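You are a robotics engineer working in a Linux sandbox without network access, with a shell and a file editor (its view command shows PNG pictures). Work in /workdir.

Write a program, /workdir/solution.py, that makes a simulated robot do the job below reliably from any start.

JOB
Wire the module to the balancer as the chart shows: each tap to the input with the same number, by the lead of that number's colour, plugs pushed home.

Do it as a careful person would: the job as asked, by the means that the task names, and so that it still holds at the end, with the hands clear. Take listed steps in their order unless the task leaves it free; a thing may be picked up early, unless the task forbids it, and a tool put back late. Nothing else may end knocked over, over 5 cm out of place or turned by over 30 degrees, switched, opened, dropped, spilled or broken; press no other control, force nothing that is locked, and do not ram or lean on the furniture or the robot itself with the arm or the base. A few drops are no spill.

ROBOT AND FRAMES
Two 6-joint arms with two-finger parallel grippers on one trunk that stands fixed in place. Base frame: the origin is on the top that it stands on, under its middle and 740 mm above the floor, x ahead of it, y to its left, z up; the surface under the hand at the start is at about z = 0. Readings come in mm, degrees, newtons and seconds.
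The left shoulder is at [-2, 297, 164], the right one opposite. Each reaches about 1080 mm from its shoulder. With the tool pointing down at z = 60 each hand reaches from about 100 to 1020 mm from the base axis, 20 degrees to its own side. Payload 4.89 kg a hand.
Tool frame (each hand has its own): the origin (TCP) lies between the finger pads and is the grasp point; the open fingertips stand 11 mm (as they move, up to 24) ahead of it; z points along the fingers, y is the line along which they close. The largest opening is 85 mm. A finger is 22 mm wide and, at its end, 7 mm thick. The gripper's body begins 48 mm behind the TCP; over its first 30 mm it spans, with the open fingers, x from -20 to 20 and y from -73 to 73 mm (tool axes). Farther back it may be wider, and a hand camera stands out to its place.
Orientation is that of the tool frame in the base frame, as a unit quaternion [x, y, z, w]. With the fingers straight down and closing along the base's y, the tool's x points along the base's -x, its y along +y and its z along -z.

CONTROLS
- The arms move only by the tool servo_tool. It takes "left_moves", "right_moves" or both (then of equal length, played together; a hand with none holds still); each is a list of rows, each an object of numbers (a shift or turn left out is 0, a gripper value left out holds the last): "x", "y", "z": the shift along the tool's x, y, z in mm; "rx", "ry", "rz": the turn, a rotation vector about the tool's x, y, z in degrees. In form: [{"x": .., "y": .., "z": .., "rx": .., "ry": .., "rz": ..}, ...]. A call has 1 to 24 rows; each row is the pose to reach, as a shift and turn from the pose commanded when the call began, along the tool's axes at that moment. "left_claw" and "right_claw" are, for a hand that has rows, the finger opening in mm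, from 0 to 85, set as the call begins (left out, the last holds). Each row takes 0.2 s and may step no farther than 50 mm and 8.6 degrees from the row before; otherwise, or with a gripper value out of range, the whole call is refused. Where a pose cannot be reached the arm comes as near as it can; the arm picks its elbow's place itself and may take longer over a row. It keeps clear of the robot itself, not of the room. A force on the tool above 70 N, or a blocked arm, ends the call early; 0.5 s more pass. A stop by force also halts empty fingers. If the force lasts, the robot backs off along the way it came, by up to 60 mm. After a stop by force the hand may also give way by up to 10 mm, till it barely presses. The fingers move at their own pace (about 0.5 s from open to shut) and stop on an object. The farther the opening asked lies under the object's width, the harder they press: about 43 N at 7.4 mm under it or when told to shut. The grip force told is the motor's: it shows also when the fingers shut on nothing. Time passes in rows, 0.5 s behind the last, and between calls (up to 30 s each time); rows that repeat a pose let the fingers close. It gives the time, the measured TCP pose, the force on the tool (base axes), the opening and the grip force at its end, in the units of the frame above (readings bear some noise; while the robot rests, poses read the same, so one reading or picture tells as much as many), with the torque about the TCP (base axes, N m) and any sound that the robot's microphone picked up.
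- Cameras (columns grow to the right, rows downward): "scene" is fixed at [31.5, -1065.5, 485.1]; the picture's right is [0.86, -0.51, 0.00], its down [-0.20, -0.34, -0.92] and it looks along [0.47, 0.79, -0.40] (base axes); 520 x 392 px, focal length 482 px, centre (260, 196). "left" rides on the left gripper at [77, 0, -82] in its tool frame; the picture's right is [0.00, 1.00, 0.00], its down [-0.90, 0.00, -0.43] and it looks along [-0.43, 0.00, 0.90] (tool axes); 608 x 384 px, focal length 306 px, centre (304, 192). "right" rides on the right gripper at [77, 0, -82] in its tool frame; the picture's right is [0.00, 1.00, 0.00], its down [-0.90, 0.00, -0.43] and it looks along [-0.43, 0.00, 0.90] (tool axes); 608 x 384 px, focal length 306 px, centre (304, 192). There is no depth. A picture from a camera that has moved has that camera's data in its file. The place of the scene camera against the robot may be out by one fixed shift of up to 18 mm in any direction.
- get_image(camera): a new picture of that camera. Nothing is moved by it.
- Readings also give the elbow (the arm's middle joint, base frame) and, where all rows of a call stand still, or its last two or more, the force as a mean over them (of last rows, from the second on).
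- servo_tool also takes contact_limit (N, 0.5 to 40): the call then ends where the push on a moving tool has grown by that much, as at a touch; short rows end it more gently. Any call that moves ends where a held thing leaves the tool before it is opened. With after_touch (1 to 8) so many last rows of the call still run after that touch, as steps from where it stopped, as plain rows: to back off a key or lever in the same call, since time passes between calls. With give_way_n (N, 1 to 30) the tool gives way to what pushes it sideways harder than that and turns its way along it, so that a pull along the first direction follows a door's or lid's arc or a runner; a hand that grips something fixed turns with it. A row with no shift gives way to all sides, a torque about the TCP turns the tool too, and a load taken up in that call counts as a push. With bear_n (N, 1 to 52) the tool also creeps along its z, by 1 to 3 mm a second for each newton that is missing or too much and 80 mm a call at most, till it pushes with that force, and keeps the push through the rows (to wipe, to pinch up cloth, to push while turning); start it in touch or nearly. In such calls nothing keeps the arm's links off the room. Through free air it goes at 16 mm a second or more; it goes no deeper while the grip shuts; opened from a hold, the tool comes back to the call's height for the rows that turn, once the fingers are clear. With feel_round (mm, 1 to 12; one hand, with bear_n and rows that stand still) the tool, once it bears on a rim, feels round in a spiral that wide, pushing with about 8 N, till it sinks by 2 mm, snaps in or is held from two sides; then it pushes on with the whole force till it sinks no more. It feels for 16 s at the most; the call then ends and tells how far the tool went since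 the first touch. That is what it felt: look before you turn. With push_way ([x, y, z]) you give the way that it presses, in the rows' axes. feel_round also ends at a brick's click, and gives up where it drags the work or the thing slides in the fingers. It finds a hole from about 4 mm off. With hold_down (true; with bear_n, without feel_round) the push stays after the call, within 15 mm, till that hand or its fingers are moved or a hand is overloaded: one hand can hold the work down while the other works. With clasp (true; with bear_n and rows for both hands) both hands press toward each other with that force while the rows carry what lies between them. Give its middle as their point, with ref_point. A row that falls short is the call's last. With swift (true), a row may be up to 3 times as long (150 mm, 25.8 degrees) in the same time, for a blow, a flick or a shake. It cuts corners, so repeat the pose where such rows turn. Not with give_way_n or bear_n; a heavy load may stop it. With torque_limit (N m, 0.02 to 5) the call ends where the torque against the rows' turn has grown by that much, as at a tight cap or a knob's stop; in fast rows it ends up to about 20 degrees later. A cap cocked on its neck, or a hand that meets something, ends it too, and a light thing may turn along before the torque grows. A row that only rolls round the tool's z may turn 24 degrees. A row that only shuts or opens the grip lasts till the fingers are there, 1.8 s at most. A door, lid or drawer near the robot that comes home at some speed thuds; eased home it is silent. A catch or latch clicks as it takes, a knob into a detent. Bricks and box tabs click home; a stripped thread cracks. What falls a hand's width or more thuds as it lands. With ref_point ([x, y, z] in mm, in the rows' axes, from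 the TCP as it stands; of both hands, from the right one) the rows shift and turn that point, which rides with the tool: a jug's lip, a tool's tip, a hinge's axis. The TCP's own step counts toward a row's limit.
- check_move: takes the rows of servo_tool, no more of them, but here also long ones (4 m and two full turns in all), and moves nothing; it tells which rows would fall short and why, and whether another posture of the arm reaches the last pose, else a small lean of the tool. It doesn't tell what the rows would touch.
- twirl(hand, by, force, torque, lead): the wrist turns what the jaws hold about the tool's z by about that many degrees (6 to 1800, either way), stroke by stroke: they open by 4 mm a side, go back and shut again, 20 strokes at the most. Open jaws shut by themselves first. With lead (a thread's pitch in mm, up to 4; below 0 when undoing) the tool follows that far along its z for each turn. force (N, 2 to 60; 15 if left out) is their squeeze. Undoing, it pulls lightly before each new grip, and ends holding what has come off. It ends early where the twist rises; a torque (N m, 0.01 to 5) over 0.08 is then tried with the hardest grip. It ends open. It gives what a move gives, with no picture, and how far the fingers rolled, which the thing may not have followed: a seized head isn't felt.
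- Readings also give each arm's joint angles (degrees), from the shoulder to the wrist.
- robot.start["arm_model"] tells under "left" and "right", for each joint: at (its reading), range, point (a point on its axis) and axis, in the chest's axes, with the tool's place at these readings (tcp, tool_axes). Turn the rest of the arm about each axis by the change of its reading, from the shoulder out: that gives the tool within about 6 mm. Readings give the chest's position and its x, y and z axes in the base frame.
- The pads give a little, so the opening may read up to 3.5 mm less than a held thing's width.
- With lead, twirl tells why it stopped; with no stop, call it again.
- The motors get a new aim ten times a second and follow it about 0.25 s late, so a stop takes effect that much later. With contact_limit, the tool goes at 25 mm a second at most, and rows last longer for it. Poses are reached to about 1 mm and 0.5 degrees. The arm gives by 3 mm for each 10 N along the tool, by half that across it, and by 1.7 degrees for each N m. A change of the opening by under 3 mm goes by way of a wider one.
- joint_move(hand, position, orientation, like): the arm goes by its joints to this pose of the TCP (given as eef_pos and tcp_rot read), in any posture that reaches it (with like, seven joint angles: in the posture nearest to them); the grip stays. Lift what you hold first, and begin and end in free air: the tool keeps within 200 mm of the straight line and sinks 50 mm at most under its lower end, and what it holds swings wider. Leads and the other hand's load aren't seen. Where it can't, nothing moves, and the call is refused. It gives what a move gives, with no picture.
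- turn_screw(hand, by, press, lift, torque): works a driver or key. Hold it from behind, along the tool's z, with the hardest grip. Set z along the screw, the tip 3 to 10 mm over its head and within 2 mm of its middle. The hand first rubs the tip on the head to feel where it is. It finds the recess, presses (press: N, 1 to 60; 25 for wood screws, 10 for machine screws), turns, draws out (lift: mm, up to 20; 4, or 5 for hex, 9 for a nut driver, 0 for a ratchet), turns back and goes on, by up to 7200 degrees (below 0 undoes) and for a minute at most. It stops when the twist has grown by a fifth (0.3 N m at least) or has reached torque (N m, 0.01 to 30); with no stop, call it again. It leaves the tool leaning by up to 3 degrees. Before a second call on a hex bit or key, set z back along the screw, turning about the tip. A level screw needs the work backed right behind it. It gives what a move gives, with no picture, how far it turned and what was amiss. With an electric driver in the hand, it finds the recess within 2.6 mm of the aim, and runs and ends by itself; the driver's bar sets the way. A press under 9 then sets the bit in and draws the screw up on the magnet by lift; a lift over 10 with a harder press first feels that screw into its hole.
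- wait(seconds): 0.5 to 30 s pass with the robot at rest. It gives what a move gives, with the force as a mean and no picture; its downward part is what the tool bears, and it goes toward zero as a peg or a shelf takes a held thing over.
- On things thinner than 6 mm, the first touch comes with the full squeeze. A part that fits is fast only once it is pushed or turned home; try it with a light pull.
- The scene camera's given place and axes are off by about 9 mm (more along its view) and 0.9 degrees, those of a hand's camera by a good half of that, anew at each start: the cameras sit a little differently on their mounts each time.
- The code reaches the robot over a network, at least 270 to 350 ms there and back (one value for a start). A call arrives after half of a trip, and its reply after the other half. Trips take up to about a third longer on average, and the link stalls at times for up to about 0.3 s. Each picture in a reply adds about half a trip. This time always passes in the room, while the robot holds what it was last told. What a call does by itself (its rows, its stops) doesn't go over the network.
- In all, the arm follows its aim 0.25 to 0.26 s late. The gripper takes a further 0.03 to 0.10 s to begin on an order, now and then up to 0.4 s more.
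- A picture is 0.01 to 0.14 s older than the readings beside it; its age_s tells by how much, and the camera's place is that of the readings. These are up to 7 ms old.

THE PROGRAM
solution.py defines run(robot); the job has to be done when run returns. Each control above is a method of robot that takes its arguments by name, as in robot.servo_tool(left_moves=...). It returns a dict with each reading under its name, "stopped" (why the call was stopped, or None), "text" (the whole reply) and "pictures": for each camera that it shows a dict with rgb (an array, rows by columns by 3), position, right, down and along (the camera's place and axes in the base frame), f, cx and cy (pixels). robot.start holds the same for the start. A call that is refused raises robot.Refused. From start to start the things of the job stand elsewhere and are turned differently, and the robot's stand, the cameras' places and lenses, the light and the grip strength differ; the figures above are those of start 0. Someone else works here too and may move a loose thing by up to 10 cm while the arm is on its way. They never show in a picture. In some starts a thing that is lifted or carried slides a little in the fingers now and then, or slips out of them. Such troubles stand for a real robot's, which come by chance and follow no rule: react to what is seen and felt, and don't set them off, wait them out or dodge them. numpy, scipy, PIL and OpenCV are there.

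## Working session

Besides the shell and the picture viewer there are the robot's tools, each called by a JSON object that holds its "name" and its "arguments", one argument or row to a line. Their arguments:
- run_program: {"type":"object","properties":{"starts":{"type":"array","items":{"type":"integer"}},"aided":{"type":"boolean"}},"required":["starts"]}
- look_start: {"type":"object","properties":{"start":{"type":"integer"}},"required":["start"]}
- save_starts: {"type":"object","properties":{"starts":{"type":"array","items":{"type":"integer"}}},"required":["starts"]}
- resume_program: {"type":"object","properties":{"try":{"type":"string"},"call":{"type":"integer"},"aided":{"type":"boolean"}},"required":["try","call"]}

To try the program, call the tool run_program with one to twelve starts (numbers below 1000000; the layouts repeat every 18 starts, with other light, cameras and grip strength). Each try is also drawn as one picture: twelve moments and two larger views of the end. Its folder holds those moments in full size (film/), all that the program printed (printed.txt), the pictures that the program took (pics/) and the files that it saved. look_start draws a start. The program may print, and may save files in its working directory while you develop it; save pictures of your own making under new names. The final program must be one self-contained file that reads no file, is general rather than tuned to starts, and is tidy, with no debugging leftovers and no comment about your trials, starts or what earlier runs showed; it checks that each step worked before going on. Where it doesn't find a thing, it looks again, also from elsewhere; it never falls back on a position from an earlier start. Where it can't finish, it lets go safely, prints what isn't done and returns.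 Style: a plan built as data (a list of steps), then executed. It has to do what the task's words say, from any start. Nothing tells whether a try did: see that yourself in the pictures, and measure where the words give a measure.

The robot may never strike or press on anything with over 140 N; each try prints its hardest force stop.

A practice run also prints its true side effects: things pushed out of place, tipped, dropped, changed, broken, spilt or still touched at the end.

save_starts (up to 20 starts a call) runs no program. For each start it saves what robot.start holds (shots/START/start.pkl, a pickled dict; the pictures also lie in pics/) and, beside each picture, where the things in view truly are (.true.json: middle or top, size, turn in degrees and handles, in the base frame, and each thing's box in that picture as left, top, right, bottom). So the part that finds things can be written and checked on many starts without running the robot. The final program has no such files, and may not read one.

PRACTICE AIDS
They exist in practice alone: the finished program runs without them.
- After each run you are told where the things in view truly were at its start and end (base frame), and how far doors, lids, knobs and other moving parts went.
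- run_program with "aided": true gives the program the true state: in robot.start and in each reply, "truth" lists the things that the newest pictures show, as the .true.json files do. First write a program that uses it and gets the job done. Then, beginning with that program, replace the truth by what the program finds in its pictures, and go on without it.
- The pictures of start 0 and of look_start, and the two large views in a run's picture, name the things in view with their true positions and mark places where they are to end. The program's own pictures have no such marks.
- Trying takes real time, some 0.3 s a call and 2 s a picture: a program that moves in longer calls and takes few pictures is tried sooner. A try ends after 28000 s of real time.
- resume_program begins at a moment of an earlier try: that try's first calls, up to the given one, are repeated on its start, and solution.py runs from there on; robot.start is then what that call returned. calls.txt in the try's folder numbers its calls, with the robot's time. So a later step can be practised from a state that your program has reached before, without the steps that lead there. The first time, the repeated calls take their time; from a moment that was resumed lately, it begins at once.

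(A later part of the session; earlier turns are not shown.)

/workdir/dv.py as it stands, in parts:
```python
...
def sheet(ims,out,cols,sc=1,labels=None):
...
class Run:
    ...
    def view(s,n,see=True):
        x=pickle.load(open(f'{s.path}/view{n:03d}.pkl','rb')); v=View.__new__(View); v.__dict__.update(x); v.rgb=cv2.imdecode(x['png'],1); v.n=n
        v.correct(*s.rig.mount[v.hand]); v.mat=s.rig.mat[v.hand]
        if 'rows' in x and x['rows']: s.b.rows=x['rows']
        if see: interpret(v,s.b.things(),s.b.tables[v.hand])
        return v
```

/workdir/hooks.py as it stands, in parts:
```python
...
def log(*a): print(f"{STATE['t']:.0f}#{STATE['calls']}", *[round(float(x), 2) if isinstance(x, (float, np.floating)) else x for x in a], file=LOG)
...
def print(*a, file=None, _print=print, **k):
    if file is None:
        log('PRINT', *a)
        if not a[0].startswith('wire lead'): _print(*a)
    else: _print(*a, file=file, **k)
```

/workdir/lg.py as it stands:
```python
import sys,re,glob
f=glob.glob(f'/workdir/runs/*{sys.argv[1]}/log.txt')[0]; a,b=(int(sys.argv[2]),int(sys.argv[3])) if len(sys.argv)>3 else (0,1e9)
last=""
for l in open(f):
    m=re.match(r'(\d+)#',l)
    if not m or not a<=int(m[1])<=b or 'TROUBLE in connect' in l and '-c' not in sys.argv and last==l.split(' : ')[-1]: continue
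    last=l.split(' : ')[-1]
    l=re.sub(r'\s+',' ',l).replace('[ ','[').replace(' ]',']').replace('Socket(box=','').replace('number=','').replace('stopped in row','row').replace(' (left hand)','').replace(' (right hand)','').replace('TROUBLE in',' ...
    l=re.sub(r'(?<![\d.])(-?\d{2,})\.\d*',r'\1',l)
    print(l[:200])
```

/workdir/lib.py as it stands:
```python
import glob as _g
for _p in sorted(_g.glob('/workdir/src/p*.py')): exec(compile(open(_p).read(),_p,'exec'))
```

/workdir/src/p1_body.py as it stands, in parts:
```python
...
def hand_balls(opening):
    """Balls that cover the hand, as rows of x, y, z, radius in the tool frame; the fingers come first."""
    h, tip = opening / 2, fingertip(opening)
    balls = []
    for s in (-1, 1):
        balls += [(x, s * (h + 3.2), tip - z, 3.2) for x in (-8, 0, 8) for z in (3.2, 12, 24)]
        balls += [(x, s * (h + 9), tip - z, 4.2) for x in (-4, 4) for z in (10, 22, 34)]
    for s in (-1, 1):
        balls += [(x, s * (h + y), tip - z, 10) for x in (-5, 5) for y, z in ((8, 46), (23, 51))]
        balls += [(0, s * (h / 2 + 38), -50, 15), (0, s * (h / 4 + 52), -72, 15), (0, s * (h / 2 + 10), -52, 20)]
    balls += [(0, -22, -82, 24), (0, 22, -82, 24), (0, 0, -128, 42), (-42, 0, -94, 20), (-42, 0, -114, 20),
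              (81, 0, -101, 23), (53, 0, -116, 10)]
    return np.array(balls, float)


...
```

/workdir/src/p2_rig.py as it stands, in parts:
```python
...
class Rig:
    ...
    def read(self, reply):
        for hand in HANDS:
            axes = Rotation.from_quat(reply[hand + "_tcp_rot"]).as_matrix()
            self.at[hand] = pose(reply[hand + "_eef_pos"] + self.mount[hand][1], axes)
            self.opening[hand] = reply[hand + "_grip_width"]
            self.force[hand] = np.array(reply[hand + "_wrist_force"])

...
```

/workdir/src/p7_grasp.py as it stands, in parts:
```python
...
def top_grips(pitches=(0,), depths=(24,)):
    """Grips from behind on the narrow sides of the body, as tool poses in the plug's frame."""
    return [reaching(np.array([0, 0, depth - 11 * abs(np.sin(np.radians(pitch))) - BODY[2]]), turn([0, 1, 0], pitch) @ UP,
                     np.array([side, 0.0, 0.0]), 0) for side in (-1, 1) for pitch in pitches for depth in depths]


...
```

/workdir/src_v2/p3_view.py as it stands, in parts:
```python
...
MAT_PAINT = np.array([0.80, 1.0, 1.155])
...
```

View /workdir/v/a.png

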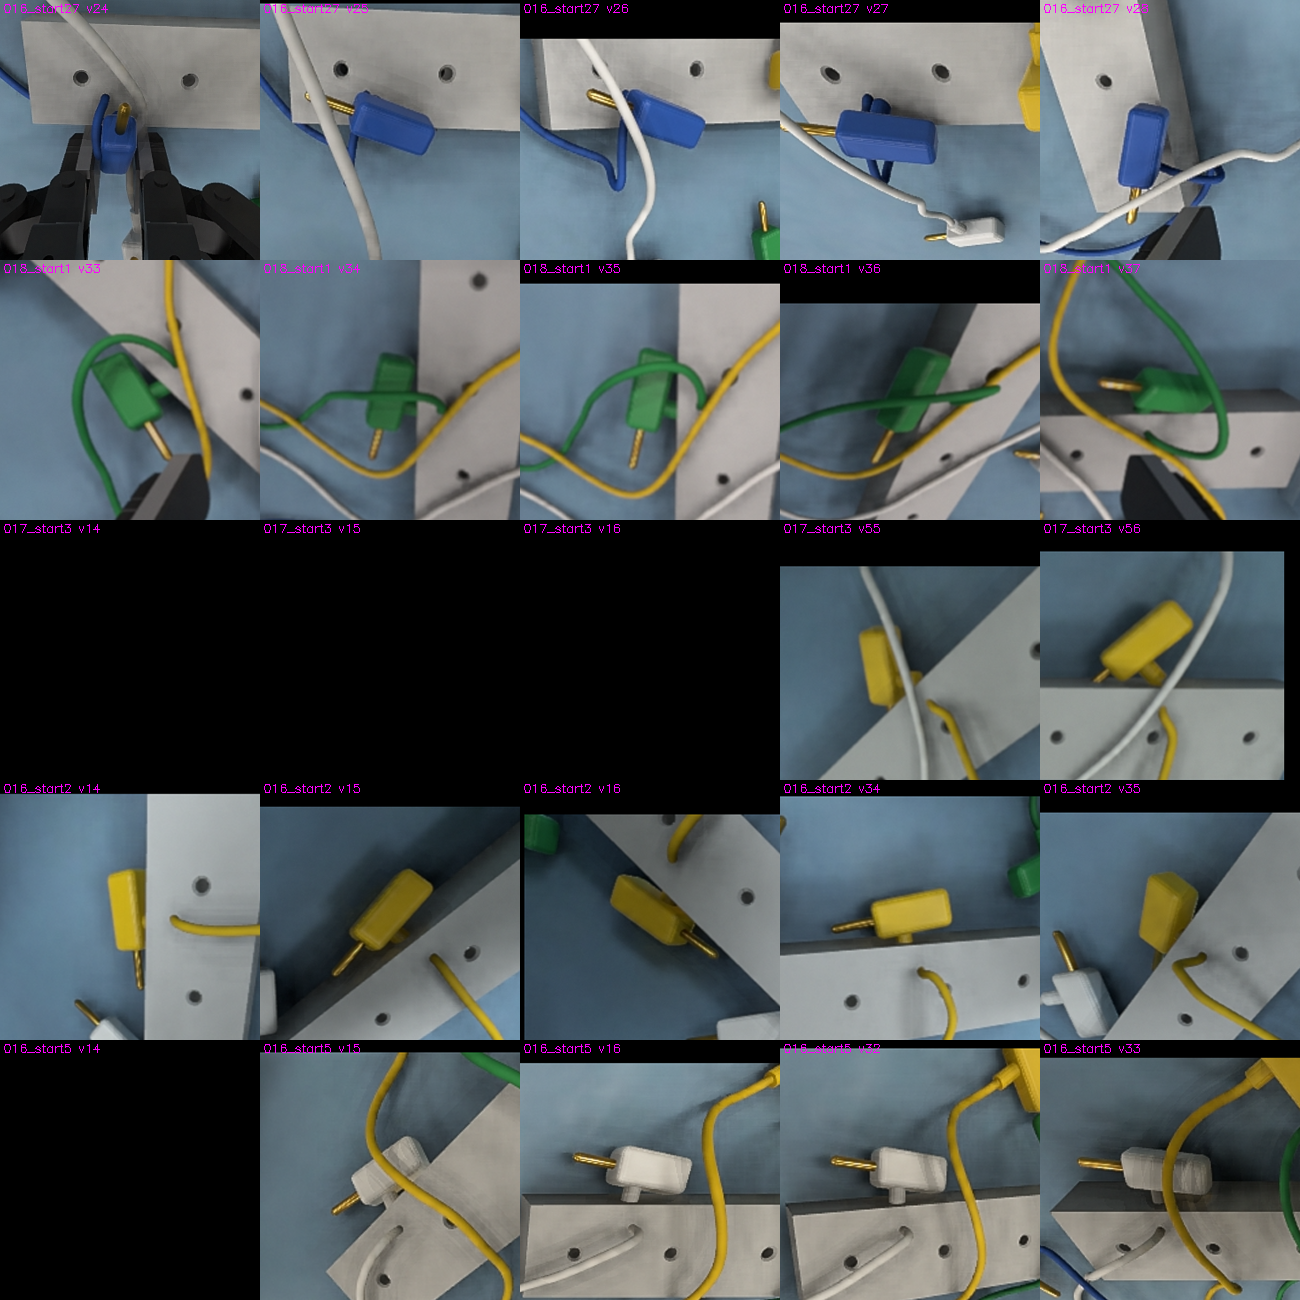

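```bash
cd /workdir; for s in 0 4 8 12 14 16 6; do echo "== $s"; grep -hE 'PRINT| take |shut' runs/015_start$s/log.txt | awk '/ take /{k=$3; m=$6} /shut/&&!/PRINT/{w=$5} /PRINT/{sub(/#[0-9]+ PRINT wire lead/,""); printf "%s [%s %s] | ", $0, k, m} END{print ""}' | sed -e 's/the fingers //g; s/the plug //g'; done; cat runs/015_start*/log.txt | awk '/ take /{n[$3]++; k=$3} /TROUBLE in take/{f[k]++} END{for(i in n) print i, n[i], f[i]}'
```

```text
== 0
155 4: shut to 0.2 mm [in the] | 286 3: shut to 0.2 mm [in the] | 373 3: its plug cannot be taken where it lies [top 4.51] | 403 3: met something on the way in [in the] | 788 2: could not be handed over [pin 0.28] | 1227 5: shut to 0.1 mm [in the] | 2278#1101 PRINT All eight leads are wired. [pin 3.2] | 
== 4
300 3: the right hand finds no clear way [in the] | 2363#1170 PRINT All eight leads are wired. [pin 2.38] | 
== 8
268 4: the right hand was stopped on its way [pin 3.15] | 622 3: met something on the way in [in the] | 650 3: met something on the way in [in the] | 738 3: met something on the way in [in the] | 754 3: its plug cannot be taken where it lies [in the] | 1276 1: does not come up [in the] | 1316 1: does not come up [in the] | 1508 5: shut to 0.1 mm [in the] | 1538 5: shut to 0.0 mm [in the] | 2473#1207 PRINT All eight leads are wired. [top 4.42] | 
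== 12
212 4: met something on the way in [in the] | 1346 6: the right hand was stopped on its way [pin -0.54] | 1493 6: does not come up [in the] | 2206#1062 PRINT All eight leads are wired. [pin 0.71] | 
== 14
2116#1024 PRINT All eight leads are wired. [pin 1.27] | 
== 16
155 4: its plug cannot be taken where it lies [pin 2.95] | 325 4: could not be handed over [pin 0.42] | 872 2: met something on the way in [in the] | 1129 1: the left hand was stopped on its way [pin 2.35] | 1654 6: its plug cannot be taken where it lies [pin 1.7] | 1713 6: the right hand was stopped on its way [lead -7.33] | 2315 8: shut to 0.1 mm [in the] | 2357 8: shut to 0.0 mm [in the] | 2700#1356 PRINT All eight leads are wired. [pin 3.13] | 
== 6
357 3: met something on the way in [in the] | 402 3: met something on the way in [in the] | 882 1: no loose plug of it was found [top 1.42] | 1028 1: no loose plug of it was found [top 5.31] | 1540 6: shut to 0.0 mm [in the] | 1567 6: met something on the way in [in the] | 1587 6: its plug cannot be taken where it lies [in the] | 1614 6: met something on the way in [in the] | 1670 6: the left hand was stopped on its way [top -0.13] | 
body 18 
lead 129 
in 69 69
pin 173 
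top 63 
```

```bash
cd /workdir; cat > t28.py <<'E'
import sys,re
from dv import *
ims=[];lab=[]
for S in (0,4,8,9,12,14,16,1,2,3,5):
    r=Run(f'015_start{S}'); L=open(r.path+'/log.txt').read()
    ns=[int(m[1]) for m in re.finditer(r'label (\d+) None',L)]; ok=len(re.findall(r'label \d+ \[',L))
    print(S,len(ns),ok,len(re.findall('module False',L)))
    if ns:
        v=r.view(ns[0],False); image = (v.rgb + 1.0) * MAT_PAINT / v.mat
        yellow = (image[..., 1] > 1.8 * image[..., 2]) & (image[..., 0] > 0.7) & (image[..., 0] < 1.45 * image[..., 1])
        y = cv2.morphologyEx(cv2.morphologyEx(yellow.astype(np.uint8), cv2.MORPH_CLOSE, np.ones((9, 9), np.uint8)),cv2.MORPH_OPEN, np.ones((13, 13), np.uint8))
        im=v.rgb.copy(); im[cv2.morphologyEx(y,cv2.MORPH_GRADIENT,np.ones((2,2),np.uint8))>0]=(255,0,255); ims.append(im[:330,100:500]); lab.append(f'{S} v{ns[0]}')
sheet(ims[:6],'v/a.png',3,1,lab)
E
python3 t28.py; python3 lg.py 015_start14 1900 2120 | grep -B3 -A6 -E 'press balancer, 0' | cut -c1-150
```

```text
0 5 3 3
4 15 1 3
8 18 9 9
9 18 11 13
12 15 0 2
14 6 5 5
16 51 4 11
1 69 0 10
2 0 4 3
3 0 3 2
5 6 1 1
1953#933 label 203 None 
1955#935 label 204 None 
1957#937 label 205 None 
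1966#941 press balancer, 0) True 
1972#944 . l [276 77 110] F [-0.8, -0.3, 1.8] w 0.0 row 10: LIMIT 
1974#945 press balancer, 1) True 
1980#949 . l [276 46 110] F [-0.5, 0.1, 0.9] w 0.0 row 10: LIMIT 
1982#950 press balancer, 2) True 
1989#954 . l [277 14 110] F [0.1, -0.4, 1.2] w 0.0 row 10: LIMIT 
1990#955 press balancer, 3) True 
```

View /workdir/v/a.png

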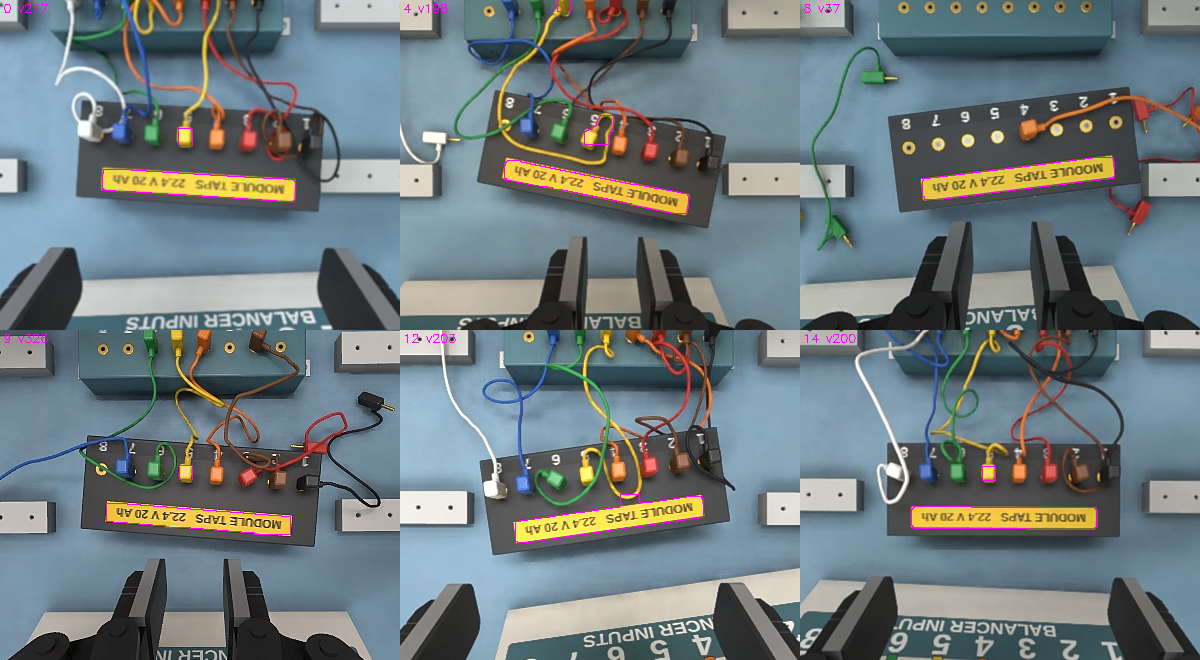

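```bash
cd /workdir; wc -l src/*.py; cat build.py; ls
```

```text
   267 src/p1_body.py
   260 src/p2_rig.py
   174 src/p3_view.py
   107 src/p4_paint.py
   301 src/p5_bench.py
   176 src/p6_plug.py
   147 src/p7_grasp.py
   308 src/p8_hands.py
   252 src/p9_job.py
  1992 total
import sys,glob
parts=sorted(glob.glob('/workdir/src/p*.py'))+sys.argv[1:]
open('/workdir/solution.py','w').write(''.join(open(p).read() for p in parts))
ba0.py
ba1.py
build.py
calib0.pkl
cur
cv.py
cw.py
dv.py
e1.py
e2.py
e3.py
e4.py
e5.py
e6.py
e7.py
e8.py
e9.py
ed.py
exp_base.py
fake.py
fits.pkl
hooks.py
hv.py
kin0.py
layouts.pkl
lg.py
lib.py
mont.py
pics
rect.py
runs
shots
solution.py
src
src_v1
src_v2
start0
t1.py
t10.py
t11.py
t12.py
t13.py
t2.py
t20.py
t21.py
t22.py
t23.py
t24.py
t25.py
t26.py
t27.py
t28.py
t3.py
t4.py
t4b.py
t5.py
t6.py
t7.py
t8.py
t9.py
v
vs.py
```

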